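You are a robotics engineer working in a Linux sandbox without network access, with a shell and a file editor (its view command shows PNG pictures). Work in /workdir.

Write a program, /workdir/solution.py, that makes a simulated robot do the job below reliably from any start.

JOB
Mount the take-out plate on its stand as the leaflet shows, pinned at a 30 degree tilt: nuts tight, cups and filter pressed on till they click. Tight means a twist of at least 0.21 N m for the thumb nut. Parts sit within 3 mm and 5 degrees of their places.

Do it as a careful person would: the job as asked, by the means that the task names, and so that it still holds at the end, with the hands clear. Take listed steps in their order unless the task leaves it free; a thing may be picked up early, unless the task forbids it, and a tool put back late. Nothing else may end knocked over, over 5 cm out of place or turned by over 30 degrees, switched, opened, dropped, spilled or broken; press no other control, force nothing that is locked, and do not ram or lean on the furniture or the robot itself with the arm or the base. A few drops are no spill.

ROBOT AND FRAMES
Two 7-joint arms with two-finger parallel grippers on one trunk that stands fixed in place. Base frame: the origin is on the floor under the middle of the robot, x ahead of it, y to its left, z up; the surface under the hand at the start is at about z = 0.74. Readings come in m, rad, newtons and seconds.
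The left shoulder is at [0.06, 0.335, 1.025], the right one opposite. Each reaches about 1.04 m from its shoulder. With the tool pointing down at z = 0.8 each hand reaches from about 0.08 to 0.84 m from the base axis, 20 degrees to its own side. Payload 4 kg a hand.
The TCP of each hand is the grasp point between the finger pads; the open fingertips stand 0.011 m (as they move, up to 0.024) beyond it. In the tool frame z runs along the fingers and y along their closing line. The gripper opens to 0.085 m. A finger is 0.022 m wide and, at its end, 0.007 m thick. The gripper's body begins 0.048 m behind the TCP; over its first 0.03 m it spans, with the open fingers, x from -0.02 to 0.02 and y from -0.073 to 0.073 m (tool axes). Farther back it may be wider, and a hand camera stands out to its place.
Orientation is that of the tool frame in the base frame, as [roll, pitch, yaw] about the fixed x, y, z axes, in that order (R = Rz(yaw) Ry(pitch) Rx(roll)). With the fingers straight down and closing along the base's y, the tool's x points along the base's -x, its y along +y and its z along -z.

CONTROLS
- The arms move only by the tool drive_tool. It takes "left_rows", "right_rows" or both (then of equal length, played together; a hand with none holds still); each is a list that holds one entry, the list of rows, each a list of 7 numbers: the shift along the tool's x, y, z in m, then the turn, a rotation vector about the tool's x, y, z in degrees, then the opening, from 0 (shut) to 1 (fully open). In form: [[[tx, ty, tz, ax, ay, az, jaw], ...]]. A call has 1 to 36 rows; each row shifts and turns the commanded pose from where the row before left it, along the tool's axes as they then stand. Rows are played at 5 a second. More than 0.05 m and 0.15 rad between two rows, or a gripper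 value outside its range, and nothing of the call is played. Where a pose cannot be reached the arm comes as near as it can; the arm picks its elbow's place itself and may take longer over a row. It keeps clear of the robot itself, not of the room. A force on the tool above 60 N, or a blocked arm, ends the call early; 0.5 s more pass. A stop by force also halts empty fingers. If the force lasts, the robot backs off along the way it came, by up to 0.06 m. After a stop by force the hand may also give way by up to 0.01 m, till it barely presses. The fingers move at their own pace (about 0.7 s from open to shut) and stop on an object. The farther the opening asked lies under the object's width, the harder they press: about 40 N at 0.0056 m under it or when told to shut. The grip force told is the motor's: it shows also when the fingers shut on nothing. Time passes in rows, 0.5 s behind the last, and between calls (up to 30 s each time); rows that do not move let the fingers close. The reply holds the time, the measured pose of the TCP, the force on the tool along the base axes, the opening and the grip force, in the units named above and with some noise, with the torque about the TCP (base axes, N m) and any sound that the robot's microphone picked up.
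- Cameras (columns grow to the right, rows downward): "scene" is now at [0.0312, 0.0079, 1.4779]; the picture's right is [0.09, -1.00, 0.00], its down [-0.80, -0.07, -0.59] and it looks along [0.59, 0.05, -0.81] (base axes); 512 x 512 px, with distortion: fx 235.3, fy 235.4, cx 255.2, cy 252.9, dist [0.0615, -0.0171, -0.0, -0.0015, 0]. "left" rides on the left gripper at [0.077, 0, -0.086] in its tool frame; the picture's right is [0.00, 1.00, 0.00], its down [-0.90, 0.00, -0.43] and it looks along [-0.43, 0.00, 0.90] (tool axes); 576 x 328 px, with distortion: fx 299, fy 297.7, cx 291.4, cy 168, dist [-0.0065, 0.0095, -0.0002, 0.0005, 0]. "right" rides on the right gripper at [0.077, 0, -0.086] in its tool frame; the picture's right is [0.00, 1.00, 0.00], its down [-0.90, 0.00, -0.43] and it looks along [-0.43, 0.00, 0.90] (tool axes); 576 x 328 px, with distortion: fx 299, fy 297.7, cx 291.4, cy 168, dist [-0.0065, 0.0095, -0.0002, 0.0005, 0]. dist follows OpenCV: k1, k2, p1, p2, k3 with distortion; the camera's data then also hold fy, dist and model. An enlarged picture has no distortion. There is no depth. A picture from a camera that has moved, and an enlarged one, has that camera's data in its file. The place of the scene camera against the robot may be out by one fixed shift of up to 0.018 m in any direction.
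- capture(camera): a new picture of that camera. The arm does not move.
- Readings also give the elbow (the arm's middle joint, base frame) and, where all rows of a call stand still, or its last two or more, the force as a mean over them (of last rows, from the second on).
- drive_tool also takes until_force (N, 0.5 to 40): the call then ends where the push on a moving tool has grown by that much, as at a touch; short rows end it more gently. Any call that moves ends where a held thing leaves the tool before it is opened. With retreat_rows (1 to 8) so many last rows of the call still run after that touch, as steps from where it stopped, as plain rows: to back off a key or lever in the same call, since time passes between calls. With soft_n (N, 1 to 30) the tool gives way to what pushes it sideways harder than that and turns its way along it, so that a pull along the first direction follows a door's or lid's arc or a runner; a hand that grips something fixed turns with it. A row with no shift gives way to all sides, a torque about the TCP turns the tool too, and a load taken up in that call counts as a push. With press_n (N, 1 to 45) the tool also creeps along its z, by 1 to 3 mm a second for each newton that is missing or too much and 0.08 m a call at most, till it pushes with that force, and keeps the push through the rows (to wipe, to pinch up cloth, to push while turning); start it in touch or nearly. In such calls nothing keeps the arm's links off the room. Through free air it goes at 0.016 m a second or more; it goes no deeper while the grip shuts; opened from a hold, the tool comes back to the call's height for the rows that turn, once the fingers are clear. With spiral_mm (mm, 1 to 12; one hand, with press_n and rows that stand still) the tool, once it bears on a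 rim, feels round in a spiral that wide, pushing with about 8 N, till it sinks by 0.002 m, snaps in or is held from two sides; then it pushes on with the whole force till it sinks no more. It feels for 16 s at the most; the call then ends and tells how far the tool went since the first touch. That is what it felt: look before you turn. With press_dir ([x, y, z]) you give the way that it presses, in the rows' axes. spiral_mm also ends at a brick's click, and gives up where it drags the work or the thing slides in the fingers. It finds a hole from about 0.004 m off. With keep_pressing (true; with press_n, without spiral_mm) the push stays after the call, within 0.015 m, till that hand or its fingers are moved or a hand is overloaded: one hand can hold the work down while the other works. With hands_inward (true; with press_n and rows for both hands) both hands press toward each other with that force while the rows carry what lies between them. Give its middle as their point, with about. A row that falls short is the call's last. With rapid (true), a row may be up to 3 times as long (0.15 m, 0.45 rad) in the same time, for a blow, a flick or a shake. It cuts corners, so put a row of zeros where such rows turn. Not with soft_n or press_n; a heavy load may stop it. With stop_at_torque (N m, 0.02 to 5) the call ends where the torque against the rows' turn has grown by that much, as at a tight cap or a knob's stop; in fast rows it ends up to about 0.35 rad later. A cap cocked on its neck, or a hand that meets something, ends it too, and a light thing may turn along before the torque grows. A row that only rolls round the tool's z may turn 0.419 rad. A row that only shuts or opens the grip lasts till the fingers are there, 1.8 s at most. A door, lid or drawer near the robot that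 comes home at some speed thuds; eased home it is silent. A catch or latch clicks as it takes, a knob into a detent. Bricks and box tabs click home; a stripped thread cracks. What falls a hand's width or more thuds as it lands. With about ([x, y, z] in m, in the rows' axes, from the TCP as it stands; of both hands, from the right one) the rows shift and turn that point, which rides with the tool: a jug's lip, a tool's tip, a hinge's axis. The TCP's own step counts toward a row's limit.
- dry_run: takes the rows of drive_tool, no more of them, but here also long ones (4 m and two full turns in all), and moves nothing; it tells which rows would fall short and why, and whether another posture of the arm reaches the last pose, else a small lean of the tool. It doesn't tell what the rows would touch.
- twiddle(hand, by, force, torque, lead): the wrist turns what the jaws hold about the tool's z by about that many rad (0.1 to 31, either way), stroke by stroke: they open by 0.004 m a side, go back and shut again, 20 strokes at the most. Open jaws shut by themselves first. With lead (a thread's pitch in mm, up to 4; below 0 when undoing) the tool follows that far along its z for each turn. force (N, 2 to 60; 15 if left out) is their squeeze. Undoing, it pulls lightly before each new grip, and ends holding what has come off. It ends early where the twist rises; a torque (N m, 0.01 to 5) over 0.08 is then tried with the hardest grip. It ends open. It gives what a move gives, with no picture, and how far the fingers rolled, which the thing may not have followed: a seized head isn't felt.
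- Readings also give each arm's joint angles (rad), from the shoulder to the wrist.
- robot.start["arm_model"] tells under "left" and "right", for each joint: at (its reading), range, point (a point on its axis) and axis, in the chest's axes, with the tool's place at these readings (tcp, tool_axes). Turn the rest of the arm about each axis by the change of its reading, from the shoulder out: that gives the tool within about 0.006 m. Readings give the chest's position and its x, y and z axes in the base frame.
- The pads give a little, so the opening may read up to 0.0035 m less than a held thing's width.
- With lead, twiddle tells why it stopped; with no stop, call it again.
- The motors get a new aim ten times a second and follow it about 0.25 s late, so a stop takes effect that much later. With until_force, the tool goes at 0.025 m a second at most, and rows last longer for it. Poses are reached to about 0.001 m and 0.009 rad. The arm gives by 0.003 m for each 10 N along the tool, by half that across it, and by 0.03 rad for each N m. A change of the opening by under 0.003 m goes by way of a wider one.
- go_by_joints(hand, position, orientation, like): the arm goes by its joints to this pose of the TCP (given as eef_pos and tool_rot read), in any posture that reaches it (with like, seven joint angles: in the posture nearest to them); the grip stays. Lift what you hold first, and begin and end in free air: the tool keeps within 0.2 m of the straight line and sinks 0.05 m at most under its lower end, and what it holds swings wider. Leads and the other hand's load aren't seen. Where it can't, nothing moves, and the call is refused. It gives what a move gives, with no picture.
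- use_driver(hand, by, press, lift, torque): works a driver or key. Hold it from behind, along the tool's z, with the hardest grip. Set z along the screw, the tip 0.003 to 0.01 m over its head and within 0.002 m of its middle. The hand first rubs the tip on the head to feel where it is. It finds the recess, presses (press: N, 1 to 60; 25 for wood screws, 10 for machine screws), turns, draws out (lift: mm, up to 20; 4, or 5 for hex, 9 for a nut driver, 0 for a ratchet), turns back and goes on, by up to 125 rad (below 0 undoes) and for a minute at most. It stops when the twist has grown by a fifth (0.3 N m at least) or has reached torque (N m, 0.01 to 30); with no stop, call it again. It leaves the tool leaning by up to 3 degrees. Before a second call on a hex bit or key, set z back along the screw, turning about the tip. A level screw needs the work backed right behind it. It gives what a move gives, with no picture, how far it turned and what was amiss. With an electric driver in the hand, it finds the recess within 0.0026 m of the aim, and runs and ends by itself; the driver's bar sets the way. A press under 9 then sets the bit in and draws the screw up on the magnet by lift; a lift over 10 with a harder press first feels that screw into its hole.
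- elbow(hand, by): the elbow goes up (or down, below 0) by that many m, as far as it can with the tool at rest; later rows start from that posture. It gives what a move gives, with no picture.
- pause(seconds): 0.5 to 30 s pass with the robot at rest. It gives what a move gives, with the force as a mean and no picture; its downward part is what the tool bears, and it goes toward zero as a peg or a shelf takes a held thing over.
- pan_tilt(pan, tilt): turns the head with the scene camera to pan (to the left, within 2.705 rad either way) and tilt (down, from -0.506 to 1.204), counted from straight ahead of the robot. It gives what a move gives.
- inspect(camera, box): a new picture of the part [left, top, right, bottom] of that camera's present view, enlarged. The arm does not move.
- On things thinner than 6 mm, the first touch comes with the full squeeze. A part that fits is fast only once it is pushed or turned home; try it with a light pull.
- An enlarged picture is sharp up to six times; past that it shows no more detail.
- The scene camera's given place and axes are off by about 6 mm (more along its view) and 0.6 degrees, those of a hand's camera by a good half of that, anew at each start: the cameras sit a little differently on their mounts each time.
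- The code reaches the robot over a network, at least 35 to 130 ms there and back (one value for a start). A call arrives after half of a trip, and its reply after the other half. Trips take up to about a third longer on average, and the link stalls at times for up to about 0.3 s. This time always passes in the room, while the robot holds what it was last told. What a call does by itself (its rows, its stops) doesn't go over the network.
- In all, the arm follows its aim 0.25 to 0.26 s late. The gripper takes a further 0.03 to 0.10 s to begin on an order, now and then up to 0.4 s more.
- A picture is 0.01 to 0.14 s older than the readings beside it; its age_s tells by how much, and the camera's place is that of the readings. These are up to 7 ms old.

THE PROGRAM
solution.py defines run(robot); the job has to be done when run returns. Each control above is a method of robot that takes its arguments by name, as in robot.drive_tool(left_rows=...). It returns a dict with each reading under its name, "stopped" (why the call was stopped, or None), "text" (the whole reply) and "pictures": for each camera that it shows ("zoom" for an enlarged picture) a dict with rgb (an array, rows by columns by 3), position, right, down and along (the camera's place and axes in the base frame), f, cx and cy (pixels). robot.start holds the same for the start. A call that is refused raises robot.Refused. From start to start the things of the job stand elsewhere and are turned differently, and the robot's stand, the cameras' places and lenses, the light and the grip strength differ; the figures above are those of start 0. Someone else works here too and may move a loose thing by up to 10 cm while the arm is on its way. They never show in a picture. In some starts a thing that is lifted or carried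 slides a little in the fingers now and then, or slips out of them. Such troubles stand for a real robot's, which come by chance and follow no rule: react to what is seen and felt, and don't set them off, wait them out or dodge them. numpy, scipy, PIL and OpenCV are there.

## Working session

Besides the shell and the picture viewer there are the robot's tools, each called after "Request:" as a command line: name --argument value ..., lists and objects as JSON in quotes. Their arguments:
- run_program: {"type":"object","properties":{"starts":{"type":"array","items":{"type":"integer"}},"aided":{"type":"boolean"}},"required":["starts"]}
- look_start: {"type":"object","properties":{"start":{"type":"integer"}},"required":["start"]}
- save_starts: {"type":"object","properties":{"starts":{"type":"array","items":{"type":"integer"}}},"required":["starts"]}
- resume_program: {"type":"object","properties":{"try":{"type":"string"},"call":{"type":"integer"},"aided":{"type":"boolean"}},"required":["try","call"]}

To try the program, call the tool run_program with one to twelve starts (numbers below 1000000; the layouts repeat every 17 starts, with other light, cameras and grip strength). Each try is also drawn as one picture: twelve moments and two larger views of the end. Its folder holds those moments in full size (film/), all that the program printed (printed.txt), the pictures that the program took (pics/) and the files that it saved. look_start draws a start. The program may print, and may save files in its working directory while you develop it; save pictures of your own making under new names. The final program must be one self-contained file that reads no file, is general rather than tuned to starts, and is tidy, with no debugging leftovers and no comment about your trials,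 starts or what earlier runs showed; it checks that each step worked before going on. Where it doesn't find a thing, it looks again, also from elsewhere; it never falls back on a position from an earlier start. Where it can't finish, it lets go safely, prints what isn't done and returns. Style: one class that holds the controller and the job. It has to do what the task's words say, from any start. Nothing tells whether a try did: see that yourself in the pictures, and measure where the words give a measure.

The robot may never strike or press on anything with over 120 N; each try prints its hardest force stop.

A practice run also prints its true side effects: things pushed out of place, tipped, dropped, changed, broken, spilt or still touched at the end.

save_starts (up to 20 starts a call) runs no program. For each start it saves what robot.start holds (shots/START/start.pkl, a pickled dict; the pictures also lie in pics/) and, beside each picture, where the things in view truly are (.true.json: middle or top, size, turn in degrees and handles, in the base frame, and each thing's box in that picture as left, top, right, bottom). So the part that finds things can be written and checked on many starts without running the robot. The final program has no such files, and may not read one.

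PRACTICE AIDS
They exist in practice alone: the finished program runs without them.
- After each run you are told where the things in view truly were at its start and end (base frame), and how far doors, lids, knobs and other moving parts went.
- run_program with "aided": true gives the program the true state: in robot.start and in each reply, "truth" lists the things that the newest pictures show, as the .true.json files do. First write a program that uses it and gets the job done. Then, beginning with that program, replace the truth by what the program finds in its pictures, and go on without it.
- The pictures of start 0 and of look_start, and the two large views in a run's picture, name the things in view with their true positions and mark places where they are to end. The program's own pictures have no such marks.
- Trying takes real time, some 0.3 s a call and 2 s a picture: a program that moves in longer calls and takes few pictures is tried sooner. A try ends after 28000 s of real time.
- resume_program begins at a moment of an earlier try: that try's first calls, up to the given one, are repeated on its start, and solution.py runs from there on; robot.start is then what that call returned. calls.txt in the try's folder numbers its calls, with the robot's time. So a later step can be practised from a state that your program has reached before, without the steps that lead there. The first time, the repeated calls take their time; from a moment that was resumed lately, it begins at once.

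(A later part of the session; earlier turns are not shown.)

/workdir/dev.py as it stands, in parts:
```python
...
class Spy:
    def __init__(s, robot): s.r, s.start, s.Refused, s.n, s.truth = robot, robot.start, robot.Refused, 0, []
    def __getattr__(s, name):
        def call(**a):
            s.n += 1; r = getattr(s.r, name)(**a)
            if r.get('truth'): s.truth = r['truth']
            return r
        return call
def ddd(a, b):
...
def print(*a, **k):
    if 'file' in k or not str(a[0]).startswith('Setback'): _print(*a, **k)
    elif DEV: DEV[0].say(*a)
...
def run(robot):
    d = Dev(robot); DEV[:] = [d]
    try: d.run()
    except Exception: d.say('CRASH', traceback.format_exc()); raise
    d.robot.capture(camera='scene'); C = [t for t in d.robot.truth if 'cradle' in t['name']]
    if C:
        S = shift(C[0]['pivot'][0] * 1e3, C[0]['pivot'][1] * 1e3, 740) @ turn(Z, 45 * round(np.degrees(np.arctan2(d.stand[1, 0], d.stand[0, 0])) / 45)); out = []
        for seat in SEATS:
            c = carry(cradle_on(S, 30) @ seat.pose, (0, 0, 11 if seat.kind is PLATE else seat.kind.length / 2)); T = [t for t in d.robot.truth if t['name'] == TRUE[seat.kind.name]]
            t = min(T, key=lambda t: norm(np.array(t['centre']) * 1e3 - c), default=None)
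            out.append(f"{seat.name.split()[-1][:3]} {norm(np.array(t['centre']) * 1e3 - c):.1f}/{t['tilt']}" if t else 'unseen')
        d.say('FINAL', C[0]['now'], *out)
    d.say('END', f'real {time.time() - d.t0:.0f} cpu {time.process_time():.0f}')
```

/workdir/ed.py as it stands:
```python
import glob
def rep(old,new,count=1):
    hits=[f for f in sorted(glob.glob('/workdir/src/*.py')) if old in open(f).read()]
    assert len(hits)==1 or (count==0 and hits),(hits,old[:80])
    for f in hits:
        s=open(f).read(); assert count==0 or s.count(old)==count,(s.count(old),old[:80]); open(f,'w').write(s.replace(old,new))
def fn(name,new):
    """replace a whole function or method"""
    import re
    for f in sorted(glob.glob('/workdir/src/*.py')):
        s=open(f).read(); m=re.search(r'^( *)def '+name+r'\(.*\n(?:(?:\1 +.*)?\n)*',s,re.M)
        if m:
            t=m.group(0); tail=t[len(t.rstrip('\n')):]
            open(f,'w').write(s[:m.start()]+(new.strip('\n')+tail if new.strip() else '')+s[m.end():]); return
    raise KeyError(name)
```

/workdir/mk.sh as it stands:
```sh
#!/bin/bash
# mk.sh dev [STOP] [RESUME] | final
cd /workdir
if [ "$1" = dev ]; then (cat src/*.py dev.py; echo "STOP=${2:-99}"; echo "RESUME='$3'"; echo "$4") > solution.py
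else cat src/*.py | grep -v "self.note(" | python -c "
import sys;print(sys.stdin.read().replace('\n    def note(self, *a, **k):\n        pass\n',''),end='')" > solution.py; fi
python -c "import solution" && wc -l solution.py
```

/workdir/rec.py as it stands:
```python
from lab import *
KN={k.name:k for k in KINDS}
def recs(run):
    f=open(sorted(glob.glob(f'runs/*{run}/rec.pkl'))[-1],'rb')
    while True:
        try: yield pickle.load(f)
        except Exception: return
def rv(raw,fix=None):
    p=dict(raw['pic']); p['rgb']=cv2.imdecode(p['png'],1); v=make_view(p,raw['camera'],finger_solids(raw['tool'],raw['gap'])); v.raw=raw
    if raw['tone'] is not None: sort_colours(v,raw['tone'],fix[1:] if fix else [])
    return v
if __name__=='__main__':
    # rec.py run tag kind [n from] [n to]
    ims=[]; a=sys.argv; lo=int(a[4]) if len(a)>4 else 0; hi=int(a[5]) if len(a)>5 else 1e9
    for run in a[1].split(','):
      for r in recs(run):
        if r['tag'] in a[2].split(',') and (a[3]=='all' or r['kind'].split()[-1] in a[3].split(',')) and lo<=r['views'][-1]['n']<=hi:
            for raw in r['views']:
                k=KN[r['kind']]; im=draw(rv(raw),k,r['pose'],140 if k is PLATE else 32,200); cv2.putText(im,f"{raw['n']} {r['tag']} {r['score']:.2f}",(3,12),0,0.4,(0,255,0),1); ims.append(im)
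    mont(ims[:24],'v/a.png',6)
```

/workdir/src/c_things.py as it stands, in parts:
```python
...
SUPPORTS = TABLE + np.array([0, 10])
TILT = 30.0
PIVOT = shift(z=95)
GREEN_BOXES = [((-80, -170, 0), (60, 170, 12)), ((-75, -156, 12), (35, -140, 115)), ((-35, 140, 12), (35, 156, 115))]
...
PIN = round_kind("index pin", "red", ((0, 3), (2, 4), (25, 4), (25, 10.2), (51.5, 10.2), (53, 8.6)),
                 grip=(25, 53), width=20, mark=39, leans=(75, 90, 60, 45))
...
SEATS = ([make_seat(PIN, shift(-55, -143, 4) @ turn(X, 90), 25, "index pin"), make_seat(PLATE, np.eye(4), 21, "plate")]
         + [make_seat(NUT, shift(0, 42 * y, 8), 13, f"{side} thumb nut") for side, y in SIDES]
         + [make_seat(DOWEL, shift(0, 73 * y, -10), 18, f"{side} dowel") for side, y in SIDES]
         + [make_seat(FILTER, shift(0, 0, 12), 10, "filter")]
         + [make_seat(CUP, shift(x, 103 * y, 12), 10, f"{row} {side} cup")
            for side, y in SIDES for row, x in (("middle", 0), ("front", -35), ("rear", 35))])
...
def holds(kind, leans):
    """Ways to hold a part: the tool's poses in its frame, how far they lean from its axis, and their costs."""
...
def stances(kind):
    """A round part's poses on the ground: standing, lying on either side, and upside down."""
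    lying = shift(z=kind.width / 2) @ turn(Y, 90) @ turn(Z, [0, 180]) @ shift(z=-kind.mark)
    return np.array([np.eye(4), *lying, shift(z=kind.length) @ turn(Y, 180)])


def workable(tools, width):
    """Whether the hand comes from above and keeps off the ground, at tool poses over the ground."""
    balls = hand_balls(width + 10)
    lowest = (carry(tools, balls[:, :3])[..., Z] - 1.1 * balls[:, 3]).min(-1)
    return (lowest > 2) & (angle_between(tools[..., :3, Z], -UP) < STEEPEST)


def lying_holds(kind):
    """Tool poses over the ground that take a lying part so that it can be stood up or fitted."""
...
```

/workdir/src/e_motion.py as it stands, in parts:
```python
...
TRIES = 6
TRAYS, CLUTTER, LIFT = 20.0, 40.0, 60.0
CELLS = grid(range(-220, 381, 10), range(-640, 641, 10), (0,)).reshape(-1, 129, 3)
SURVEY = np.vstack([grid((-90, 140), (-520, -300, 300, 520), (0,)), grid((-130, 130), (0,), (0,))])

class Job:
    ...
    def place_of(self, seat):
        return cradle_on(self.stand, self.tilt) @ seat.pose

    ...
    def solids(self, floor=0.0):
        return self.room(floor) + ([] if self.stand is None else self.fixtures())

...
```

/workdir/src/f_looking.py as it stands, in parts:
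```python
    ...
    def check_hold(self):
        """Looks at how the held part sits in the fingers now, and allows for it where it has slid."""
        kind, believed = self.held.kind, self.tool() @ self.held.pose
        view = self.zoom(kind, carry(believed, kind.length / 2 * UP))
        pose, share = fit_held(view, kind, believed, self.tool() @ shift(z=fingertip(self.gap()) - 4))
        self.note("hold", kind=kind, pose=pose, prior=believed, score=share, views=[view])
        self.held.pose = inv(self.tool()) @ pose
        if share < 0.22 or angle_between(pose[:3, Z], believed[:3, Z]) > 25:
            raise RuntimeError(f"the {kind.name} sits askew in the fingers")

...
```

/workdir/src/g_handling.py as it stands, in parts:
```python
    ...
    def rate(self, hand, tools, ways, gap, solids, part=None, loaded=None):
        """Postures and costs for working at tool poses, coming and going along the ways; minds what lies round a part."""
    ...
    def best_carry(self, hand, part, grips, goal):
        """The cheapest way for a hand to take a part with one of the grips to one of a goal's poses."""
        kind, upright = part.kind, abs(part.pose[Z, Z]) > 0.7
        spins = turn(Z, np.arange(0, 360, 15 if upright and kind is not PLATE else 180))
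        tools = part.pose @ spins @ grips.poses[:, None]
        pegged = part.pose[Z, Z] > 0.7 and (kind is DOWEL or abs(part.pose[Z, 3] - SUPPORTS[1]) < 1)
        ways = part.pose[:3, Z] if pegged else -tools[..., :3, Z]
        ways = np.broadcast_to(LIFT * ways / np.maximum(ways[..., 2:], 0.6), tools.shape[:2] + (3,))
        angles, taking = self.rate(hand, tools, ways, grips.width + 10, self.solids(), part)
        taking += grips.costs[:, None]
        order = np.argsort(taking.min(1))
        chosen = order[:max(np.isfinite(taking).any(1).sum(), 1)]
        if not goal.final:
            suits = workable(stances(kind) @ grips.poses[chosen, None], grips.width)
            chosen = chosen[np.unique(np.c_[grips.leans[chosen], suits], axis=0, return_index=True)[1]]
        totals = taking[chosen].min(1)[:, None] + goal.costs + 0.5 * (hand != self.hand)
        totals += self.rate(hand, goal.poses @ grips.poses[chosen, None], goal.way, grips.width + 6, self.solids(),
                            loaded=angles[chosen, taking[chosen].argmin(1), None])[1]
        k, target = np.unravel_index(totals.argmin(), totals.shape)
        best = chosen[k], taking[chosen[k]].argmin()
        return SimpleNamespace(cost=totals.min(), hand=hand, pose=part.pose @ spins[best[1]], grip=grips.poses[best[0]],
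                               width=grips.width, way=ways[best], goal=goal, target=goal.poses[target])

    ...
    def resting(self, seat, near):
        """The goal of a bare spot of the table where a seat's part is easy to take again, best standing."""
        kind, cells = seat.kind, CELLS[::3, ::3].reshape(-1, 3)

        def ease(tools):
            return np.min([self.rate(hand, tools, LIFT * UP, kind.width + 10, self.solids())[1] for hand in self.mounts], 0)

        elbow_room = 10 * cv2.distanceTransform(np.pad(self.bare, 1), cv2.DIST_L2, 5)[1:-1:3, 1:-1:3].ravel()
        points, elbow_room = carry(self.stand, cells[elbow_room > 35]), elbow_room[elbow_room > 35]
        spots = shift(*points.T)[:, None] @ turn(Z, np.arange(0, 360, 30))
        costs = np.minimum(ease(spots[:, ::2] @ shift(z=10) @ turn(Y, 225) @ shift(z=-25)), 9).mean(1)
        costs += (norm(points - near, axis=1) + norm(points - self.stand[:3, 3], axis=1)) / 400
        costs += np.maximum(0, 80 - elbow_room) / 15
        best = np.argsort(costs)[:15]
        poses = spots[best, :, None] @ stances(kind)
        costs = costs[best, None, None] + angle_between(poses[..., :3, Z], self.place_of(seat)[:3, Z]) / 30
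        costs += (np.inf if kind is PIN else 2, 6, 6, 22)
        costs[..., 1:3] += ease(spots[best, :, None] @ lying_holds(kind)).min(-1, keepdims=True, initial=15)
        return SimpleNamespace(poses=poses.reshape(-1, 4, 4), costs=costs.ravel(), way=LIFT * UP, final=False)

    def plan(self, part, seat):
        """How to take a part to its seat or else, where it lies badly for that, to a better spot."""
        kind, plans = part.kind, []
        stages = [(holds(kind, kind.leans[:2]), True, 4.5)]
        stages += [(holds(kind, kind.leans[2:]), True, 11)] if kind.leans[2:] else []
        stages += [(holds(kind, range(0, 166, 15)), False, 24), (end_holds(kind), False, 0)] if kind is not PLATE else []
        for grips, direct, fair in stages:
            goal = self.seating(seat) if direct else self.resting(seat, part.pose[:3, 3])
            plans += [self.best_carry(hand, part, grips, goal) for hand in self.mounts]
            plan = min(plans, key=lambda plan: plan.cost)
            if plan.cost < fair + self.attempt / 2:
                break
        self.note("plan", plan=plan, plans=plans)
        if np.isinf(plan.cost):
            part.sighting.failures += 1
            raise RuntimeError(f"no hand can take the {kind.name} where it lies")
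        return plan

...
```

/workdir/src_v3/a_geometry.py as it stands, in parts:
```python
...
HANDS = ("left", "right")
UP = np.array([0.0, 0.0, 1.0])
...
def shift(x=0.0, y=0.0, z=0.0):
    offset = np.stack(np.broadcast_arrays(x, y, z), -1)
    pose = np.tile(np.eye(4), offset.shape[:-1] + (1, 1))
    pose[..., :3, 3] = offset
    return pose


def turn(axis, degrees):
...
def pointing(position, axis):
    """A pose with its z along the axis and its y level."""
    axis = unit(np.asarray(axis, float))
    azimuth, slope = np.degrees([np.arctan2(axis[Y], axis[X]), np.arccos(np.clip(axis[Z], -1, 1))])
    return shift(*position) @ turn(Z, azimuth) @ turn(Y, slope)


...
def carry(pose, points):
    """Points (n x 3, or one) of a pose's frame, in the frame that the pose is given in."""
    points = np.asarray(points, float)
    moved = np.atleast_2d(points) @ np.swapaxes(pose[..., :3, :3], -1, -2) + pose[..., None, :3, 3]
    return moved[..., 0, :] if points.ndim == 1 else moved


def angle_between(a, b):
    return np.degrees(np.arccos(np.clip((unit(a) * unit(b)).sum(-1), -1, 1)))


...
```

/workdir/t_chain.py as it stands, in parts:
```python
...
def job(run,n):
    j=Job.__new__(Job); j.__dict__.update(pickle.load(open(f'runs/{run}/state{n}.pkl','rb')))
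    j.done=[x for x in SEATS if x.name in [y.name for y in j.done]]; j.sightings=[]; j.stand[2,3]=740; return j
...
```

```bash
cd /workdir && cat t_hold.py | head -30; grep -h " hold " runs/017*/log.txt | sed -e 's/  */ /g' | awk '{for(i=1;i<=NF;i++) if($i=="score") print $4, $(i+1)}' | sort -k1,1 -k2,2n | awk '{a[$1]=a[$1]" "$2} END{for(k in a) print k, substr(a[k],1,80)}'; grep -h " hold " runs/017*/log.txt | sed -e 's/  */ /g' -e 's/\[ /[/g' -e 's/ \]/]/g'| grep -v -E "moved \[-?0\. -?0\. -?0\. -?0\. -?0\. -?0\.\]" | cut -c1-190
```

```text
from rec import *
rows=[]
for run in sorted(sum([glob.glob(f'runs/{p}*/rec.pkl') for p in sys.argv[1:]],[])):
    run=run.split('/')[1]
    for r in recs(run):
        if r['tag']=='hold' and 'true' in r and not (run=='013_start0' and 460<r['views'][0]['n']<510):
            raw=r['views'][0]; v=rv(raw); k=KN[r['kind']]
            P,sh=fit_held(v,k,r['prior'],raw['tool']@shift(z=fingertip(raw['gap'])-4)); d=dd(r['prior'],P)
            mid=(0,0,11 if k is PLATE else k.length/2); t=np.array(r['true']['centre'])*1e3; R=raw['tool'][:3,:3]
            e=(carry(P,mid)-t)@R; pe=(carry(r['prior'],mid)-t)@R; dt=r['true']['tilt']-angle_between(r['prior'][:3,2],UP)
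            ap=norm(d*(1,1,1,.5,.5,.5)); rows.append((ap,sh))
            if ap>0.1 or sh<0.33 or abs(dt)>4 : print(run,raw['n'],k.name,f'{sh:.2f} ap {ap:.1f}',d[[0,2,4]].round(1),'err',e[::2].round(1),'prior',pe[::2].round(1),f'dtilt {dt:.0f}')
print(len(rows),np.percentile(rows,(5,50,90),axis=0))
dowel  0.37 0.38 0.41 0.43 0.48 0.48 0.48 0.49 0.50 0.51 0.52 0.54 0.55 0.55 0.57 0.58
plate  0.33 0.34 0.38 0.39 0.40 0.41 0.45 0.47 0.49 0.51
thumb  0.38 0.39 0.41 0.50 0.50 0.50 0.51 0.52 0.52 0.53 0.53 0.55 0.56 0.56 0.56 0.60
index  0.45 0.45 0.46 0.47 0.48 0.50 0.50 0.50 0.52 0.54 0.56
cup  0.18 0.25 0.26 0.26 0.26 0.30 0.30 0.31 0.33 0.33 0.33 0.34 0.36 0.36 0.36 0.36
filter  0.55 0.56 0.61 0.64 0.64 0.65 0.67 0.68 0.69
#184 999s hold thumb nut S [-128.1 -250.8 67.3] tilt 8.5 score 0.39 moved [-3.3 -0. -1.1 0. 8.4 0.] err [2.1 -0.3 1.2] truetilt 180 priorerr [-0.1 -0.3 -0.] 
#309 1442s hold dowel S [-32.9 71.5 151.] tilt 29.2 score 0.54 moved [-0.1 -0.2 1. -0.1 2.8 -0.] err [-0.6 0.3 -0.3] truetilt 29 priorerr [0.2 0.5 0.7] 
#438 1714s hold cup S [-38.2 103. 161.] tilt 30.0 score 0.61 moved [0.7 -0.1 0.3 -0. -0. -0.] err [0.1 0.2 -0.6] truetilt 30 priorerr [0.6 0.2 -0.2] 
#263 886s hold cup S [-69.5 103.9 145.4] tilt 30.0 score 0.50 moved [0.8 -0.2 1. -0. -0.2 0.] err [-0.1 -0.4 1.2] truetilt 30 priorerr [0.8 -0.2 2.] 
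#167 689s hold dowel S [-33. 71.8 153.3] tilt 29.9 score 0.49 moved [0.5 0.1 0.5 0. 0.4 -0.] err [-0.1 -0.4 0.7] truetilt 31 priorerr [0.6 -0.5 1.2] 
#168 713s hold dowel S [-33.8 71.7 153.1] tilt 29.7 score 0.57 moved [0.2 0. 0.5 0. 1.1 -0.] err [-2.2 -0.2 0.4] truetilt 31 priorerr [-1.7 -0.3 0.9] 
#285 974s hold cup S [-9.5 104.6 179.] tilt 29.9 score 0.67 moved [1. 0. 1.2 0. -0.2 -0.] err [-0.3 -0.7 -0.6] truetilt 29 priorerr [0.9 -0.7 0.3] 
#309 1022s hold cup S [-38.5 -103.3 161.7] tilt 29.8 score 0.60 moved [0.8 -0. 0.7 -0. 0.1 -0.] err [-1.2 -0.2 -0.2] truetilt 30 priorerr [-0.4 -0.2 0.5] 
#349 1101s hold cup S [-68.5 -102.3 144.3] tilt 30.2 score 0.53 moved [1. -0. -0.3 -0. -0.3 0.] err [-1.6 -0.1 0.3] truetilt 30 priorerr [-0.9 -0.1 0.9] 
#53 121s hold index pin S [-48.6 -238. 69.5] tilt 91.0 score 0.50 moved [1.4 0. -0.5 0. -0.9 0.] err [-3.2 0.2 -0.1] truetilt 90 priorerr [-2.5 0.2 0.8] 
#338 1056s hold cup S [-38.1 -104.6 161.5] tilt 29.7 score 0.59 moved [0.7 -0.1 0.5 -0. 0.3 -0.] err [-1.5 -0.3 -0.7] truetilt 30 priorerr [-0.8 -0.2 -0.2] 
#362 1104s hold cup S [-67.9 -103.9 143.3] tilt 30.3 score 0.56 moved [0.9 -0.1 0.6 -0. -0.5 0.] err [-0.6 0.1 -0.5] truetilt 30 priorerr [0.2 0.2 0.] 
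#386 1150s hold cup S [-9.3 -104.2 178.3] tilt 30.5 score 0.62 moved [0.6 -0.1 0.5 0. 0.6 -0.] err [-1.7 0.1 0.6] truetilt 30 priorerr [-1. 0.2 1.1] 
#141 293s hold thumb nut S [-38.2 -251.1 72.] tilt 97.0 score 0.50 moved [0.5 0. -0. 0. 7.1 -0.] err [1. 0.6 -3.4] truetilt 90 priorerr [-0.2 0.6 -4.4] 
#1178 2977s hold cup S [-38.8 103.9 160.8] tilt 29.9 score 0.62 moved [0.6 0.1 0.5 0. 0.1 -0.] err [-1.1 0.6 0.2] truetilt 30 priorerr [-0.5 0.5 0.7] 
#50 108s hold index pin S [-47.8 -238.6 64.4] tilt 83.9 score 0.48 moved [-4.6 0.1 -0.6 0. 6.2 0.] err [0.7 0.2 1.9] truetilt 90 priorerr [1.4 0.1 0.1] 
#236 796s hold cup S [-39. 102.3 161.] tilt 29.8 score 0.54 moved [1.3 -0.1 1. 0. 0.2 -0.] err [-0.7 -0.5 0.7] truetilt 29 priorerr [0.6 -0.4 1.7] 
#370 1053s hold cup S [-8.7 -103.4 179.1] tilt 30.5 score 0.50 moved [1.1 -0.1 0.4 -0. -0.4 -0.] err [-0.7 -0.1 -0.5] truetilt 31 priorerr [0.2 -0. 0.1] 
```

```bash
cd /workdir && python - <<'E'
from ed import *
rep("(np.inf if kind is PIN else 2, 6, 6, 22)","(np.inf if kind is PIN else 2, 11, 11, 30)")
rep("False, 24), (end_holds","False, 29), (end_holds")
rep("if share < 0.22 or","if share < 0.15 or")
s=open('dev.py').read()
s=s.replace("            if r.get('truth'): s.truth = r['truth']\n","            if r.get('truth'):\n                s.truth = r['truth']; s.cradle[:] = [t for t in s.truth if 'cradle' in t['name']] or s.cradle\n")
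s=s.replace("s.n, s.truth = robot, robot.start, robot.Refused, 0, []","s.n, s.truth, s.cradle = robot, robot.start, robot.Refused, 0, [], []")
s=s.replace("C = [t for t in d.robot.truth if 'cradle' in t['name']]\n    if C","C = d.robot.cradle\n    if C")
open('dev.py','w').write(s)
E
(OMP_NUM_THREADS=1 timeout 570 python t_chain.py 017_start13,017_start6,017_start9,017_start4 24 > f1.txt 2>&1 &  OMP_NUM_THREADS=1 timeout 570 python t_chain.py 017_start10,017_start4,017_start16,017_start15 24 > f2.txt 2>&1; wait); cat f1.txt f2.txt | cut -c1-120 | grep -v "^[^L]*L [^L]*U [0-9]* [0-9]*s"; ./mk.sh dev
```

```text
017_start9 dowel  [119.  84.] NONE 1s
017_start9 filter  [96. 81.] NONE 2s
017_start9 thumb nut down [ 104. -130.] NONE 2s
017_start4 filter down [ 194. -398.] 30[ -56. -370.]L 24[ -56. -370.]L 24[ -56. -370.]L 24[ -56. -370.]L 25[ -56. -370.]
017_start4 thumb nut down [   4. -370.] 34[ -60. -370.]L 23[ -60. -370.]L 23[ -60. -370.]L 23[ -60. -370.]L 24[ -60. -37
[34 42 15  0  0  0  0  2  0  3]
017_start4 cup  [138. -88.] 27[ -56. -370.]L 25[ -56. -370.]L 25[ -56. -370.]L 25[ -56. -370.]L 25[ -56. -340.]L 13 10s
017_start16 dowel  [119.  84.] NONE 1s
017_start15 filter  [167. 136.] NONE 2s
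017_start15 thumb nut down [179. 119.] NONE 2s
017_start15 cup  [170. 132.] NONE 2s
[34 39 18  0  0  1  0  0  0  4]
1691 solution.py
```

```bash
cd /workdir && cat > t_x.py <<'E'
import sys; sys.argv=['x','','0']
exec(open('t_chain.py').read().split('rng=')[0]); np.set_printoptions(precision=1)
crowding=lambda views,points: np.zeros(points.shape[:-1])
j=job('017_start4',20); seat=SEATS[6]; j.done=SEATS[:6]; j.attempt=0; kind=seat.kind
pose=j.stand@shift(194,-398,28)@turn(Y,180)
for n in range(2):
    part=SimpleNamespace(kind=kind,pose=pointing(pose[:3,3],pose[:3,2]),frames=[],sighting=SimpleNamespace(point=pose[:3,3],failures=0))
    P=j.plan(part,seat); pose=P.target; print(pose[:3,2],pose[:3,3],P.cost)
spot=pose@inv(stances(kind)[1]); spot=spot if spot[2,2]>0 else pose@inv(stances(kind)[2])
T=spot@lying_holds(kind)
for w in (LIFT*UP,-100*T[:,:3,2]): print(j.rate('right',T,w,32,j.solids())[1], j.rate('right',T,w,32,j.solids())[0])
print([(round(angle_between(t[:3,2],-UP)),t[2,0]>0) for t in T])
G=j.resting(seat,pose[:3,3]); A=j.rate('right',T,LIFT*UP,32,j.solids())[0]
for t,a in zip(T,A): print(j.rate('right',G.poses[::4]@inv(pose)@t,G.way,28,j.solids(),loaded=a)[1].min())
E
python t_x.py
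```

```text
[-1.  0.  0.] [ 444.5 -319.9  751. ] 30.385724142100624
[-1.  0.  0.] [ 444.5 -319.9  751. ] 24.413406168372852
[inf inf inf inf] [[ 0.8  1.3  1.4  2.7 -2.1  1.4 -1.2]
 [ 0.7  1.7  1.2  2.9 -2.6  2.  -1. ]
 [ 0.8  2.2  0.8  2.9  2.6  2.3  1.4]
 [ 0.7  1.7  1.2  2.9 -2.6  2.   2.1]]
[inf inf inf inf] [[ 0.8  1.3  1.4  2.7 -2.1  1.4 -1.2]
 [ 0.7  1.7  1.2  2.9 -2.6  2.  -1. ]
 [ 0.8  2.2  0.8  2.9  2.6  2.3  1.4]
 [ 0.7  1.7  1.2  2.9 -2.6  2.   2.1]]
[(30, np.False_), (45, np.False_), (60, np.True_), (45, np.True_)]
4.0548303555122915
2.680535150742434
2.5694432105031906
2.3951987964162536
```

```bash
cd /workdir && python - <<'E'
from ed import *
fn('lying_holds','''
def righting_holds(kind):
    """The best holds, one for each lean, that take a lying part so that it can be stood up or, the pin, fitted."""
    grips = holds(kind, range(30, 91, 15))
    order = np.argsort(grips.costs)
    suits = workable(stances(kind) @ grips.poses[order, None], kind.width)
    order = order[suits[:, 1:3].any(1) & (suits[:, 0] | (kind is PIN))]
    return grips.poses[order[np.unique(grips.leans[order], return_index=True)[1]]]
''')
fn('resting','''
    def resting(self, seat, near):
        """The goal of a bare spot of the table where a seat's part is easy to take again, best standing."""
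        kind, cells = seat.kind, CELLS[::3, ::3].reshape(-1, 3)

        def rates(tools):
            return np.array([self.rate(hand, tools, LIFT * UP, kind.width + 10, self.solids())[1] for hand in self.mounts])

        elbow_room = 10 * cv2.distanceTransform(np.pad(self.bare, 1), cv2.DIST_L2, 5)[1:-1:3, 1:-1:3].ravel()
        points, elbow_room = carry(self.stand, cells[elbow_room > 35]), elbow_room[elbow_room > 35]
        spots = shift(*points.T)[:, None] @ turn(Z, np.arange(0, 360, 30))
        costs = rates(spots[:, ::2] @ shift(z=10) @ turn(Y, 225) @ shift(z=-25)).clip(0, 9).mean(2).min(0)
        costs += (norm(points - near, axis=1) + norm(points - self.stand[:3, 3], axis=1)) / 400
        costs += np.maximum(0, 80 - elbow_room) / 15
        best = np.argsort(costs)[:15]
        poses = spots[best, :, None] @ stances(kind)
        costs = costs[best, None, None] + angle_between(poses[..., :3, Z], self.place_of(seat)[:3, Z]) / 30
        costs += (np.inf if kind is PIN else 2, 9, 9, 30)
        standing, lying = np.split(rates(poses[:, :, :3, None] @ righting_holds(kind)), [1], axis=3)
        righting = lying if kind is PIN else lying + standing.min((1, 2), keepdims=True)
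        costs[..., 1:3] += righting.min((0, 3, 4), initial=18)[..., None]
        return SimpleNamespace(poses=poses.reshape(-1, 4, 4), costs=costs.ravel(), way=LIFT * UP, final=False)
''')
E
(OMP_NUM_THREADS=1 timeout 570 python t_chain.py 017_start13,017_start6,017_start9,017_start4 24 > f1.txt 2>&1 &  OMP_NUM_THREADS=1 timeout 570 python t_chain.py 017_start10,017_start4,017_start16,017_start15 24 > f2.txt 2>&1; wait); cat f1.txt f2.txt | cut -c1-120 | grep -v "^[^L]*L [^L]*U [0-9]* [0-9]*s"; ./mk.sh dev
```

```text
017_start9 dowel  [119.  84.] NONE 2s
017_start9 filter  [96. 81.] NONE 2s
017_start9 thumb nut down [ 104. -130.] NONE 2s
[34 43 16  0  0  0  0  0  0  3]
017_start16 dowel  [119.  84.] NONE 2s
017_start16 filter down [186. 203.] 31[-118.  477.]L 25[-118.  477.]L 25[-118.  477.]L 25[-118.  477.]L 26[-123.  512.]L
017_start15 filter  [167. 136.] NONE 2s
017_start15 thumb nut down [179. 119.] NONE 3s
017_start15 filter down [ -47. -353.] 30[-118. -467.]L 24[-118. -467.]L 24[-118. -467.]L 24[-118. -467.]L 25[-118. -467.
017_start15 cup  [170. 132.] NONE 2s
017_start15 filter down [  49. -200.] 30[-118. -467.]L 24[-118. -467.]L 24[-118. -467.]L 24[-118. -467.]L 25[-118. -467.
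[34 38 17  0  0  1  0  2  0  4]
1692 solution.py
```

```bash
cd /workdir && cat > t_x.py <<'E'
import sys; sys.argv=['x','','0']
exec(open('t_chain.py').read().split('rng=')[0]); np.set_printoptions(precision=1)
crowding=lambda views,points: np.zeros(points.shape[:-1])
j=job('017_start15',20); seat=SEATS[6]; j.done=SEATS[:6]; j.attempt=0; kind=seat.kind
pose=j.stand@shift(-47,-353,28)@turn(Y,180)
for n in range(2):
    part=SimpleNamespace(kind=kind,pose=pointing(pose[:3,3],pose[:3,2]),frames=[],sighting=SimpleNamespace(point=pose[:3,3],failures=0))
    P=j.plan(part,seat); pose=P.target; print(pose[:3,2],pose[:3,3],P.cost)
spot=pose@inv(stances(kind)[1]); spot=spot if spot[2,2]>0 else pose@inv(stances(kind)[2])
T=(spot@stances(kind)[1:3,None]@righting_holds(kind)).reshape(-1,4,4)
for w in (LIFT*UP,-LIFT*T[:,:3,2]/np.maximum(-T[:,2,2:3],0.6)): print(j.rate('right',T,w,32,j.solids())[1])
print([(round(angle_between(t[:3,2],-UP)),bool(t[2,0]>0)) for t in T])
G=j.resting(seat,pose[:3,3]); A=j.rate('right',T,LIFT*UP,32,j.solids())[0]
print([round(j.rate('right',G.poses[::4]@inv(pose)@t,G.way,28,j.solids(),loaded=a)[1].min(),1) for t,a in zip(T,A)])
E
python t_x.py
```

```text
[-0.9  0.5  0. ] [ 482.5 -466.8  751. ] 29.94365335531042
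[-0.9  0.5  0. ] [ 482.5 -466.8  751. ] 24.143478462263356
[inf inf inf inf inf inf inf inf]
[inf inf inf inf inf inf inf inf]
[(150, True), (135, True), (60, True), (45, True), (30, False), (45, False), (120, False), (135, False)]
[np.float64(3.8), np.float64(2.1), np.float64(2.4), np.float64(2.2), np.float64(3.9), np.float64(2.5), np.float64(1.9), np.float64(2.1)]
```

```bash
cd /workdir && sed -i "s/'right'/'left'/g" t_x.py && cat >> t_x.py <<'E'
print(np.sort(G.costs[::4])[:3],np.sort(G.costs[1::4])[:3], P.hand)
G.costs[1::4]=G.costs[2::4]=G.costs[3::4]=np.inf
for h in HANDS: print(j.best_carry(h,part,holds(kind,range(0,166,15)),G).cost)
E
python t_x.py
```

```text
[-0.9  0.5  0. ] [ 482.5 -466.8  751. ] 29.94365335531042
[-0.9  0.5  0. ] [ 482.5 -466.8  751. ] 24.143478462263356
[inf inf inf 1.8 inf 2.  inf inf]
[inf inf inf inf inf inf inf inf]
[(150, True), (135, True), (60, True), (45, True), (30, False), (45, False), (120, False), (135, False)]
[np.float64(3.5), np.float64(1.7), np.float64(2.1), np.float64(1.6), np.float64(3.6), np.float64(1.4), np.float64(2.0), np.float64(2.0)]
[7.2 7.2 7.2] [18.1 18.1 18.2] right
inf
inf
```

```bash
cd /workdir && python - <<'E'
from ed import *
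rep('''def righting_holds(kind):''','''def lifting(directions):
    """Ways off the ground along the directions."""
    return LIFT * directions / np.maximum(directions[..., 2:], 0.6)


def righting_holds(kind):''')
rep('''        ways = part.pose[:3, Z] if pegged else -tools[..., :3, Z]
        ways = np.broadcast_to(LIFT * ways / np.maximum(ways[..., 2:], 0.6), tools.shape[:2] + (3,))
''','''        ways = np.broadcast_to(lifting(part.pose[:3, Z] if pegged else -tools[..., :3, Z]), tools.shape[:2] + (3,))
''')
rep('''            return np.array([self.rate(hand, tools, LIFT * UP, kind.width + 10, self.solids())[1] for hand in self.mounts])
''','''            ways = lifting(-tools[..., :3, Z])
            return np.array([self.rate(hand, tools, ways, kind.width + 10, self.solids())[1] for hand in self.mounts])
''')
rep("TRAYS, CLUTTER, LIFT = 20.0, 40.0, 60.0\n","")
rep("TILT = 30.0\n","TRAYS, CLUTTER, LIFT = 20.0, 40.0, 60.0\nTILT = 30.0\n")
E
(OMP_NUM_THREADS=1 timeout 560 python t_chain.py 017_start13,017_start6,017_start4 24 > f1.txt 2>&1 &  OMP_NUM_THREADS=1 timeout 560 python t_chain.py 017_start10,017_start16,017_start15 24 > f2.txt 2>&1; wait); cat f1.txt f2.txt | cut -c1-120 | grep -v "^[^L]*L [^L]*U [0-9]* [0-9]*s"; ./mk.sh dev
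```

```text
[28 30 14]
017_start16 cup  [  93. -108.] NONE 2s
017_start16 thumb nut down [106.  78.] 63[170. 290.]L 36[ -1. 525.]L 16[ 20. 530.]U 2 7s
017_start15 index pin  [167. 136.] NONE 2s
[25 32 12  1  0  0  0  0  0  2]
1697 solution.py
```

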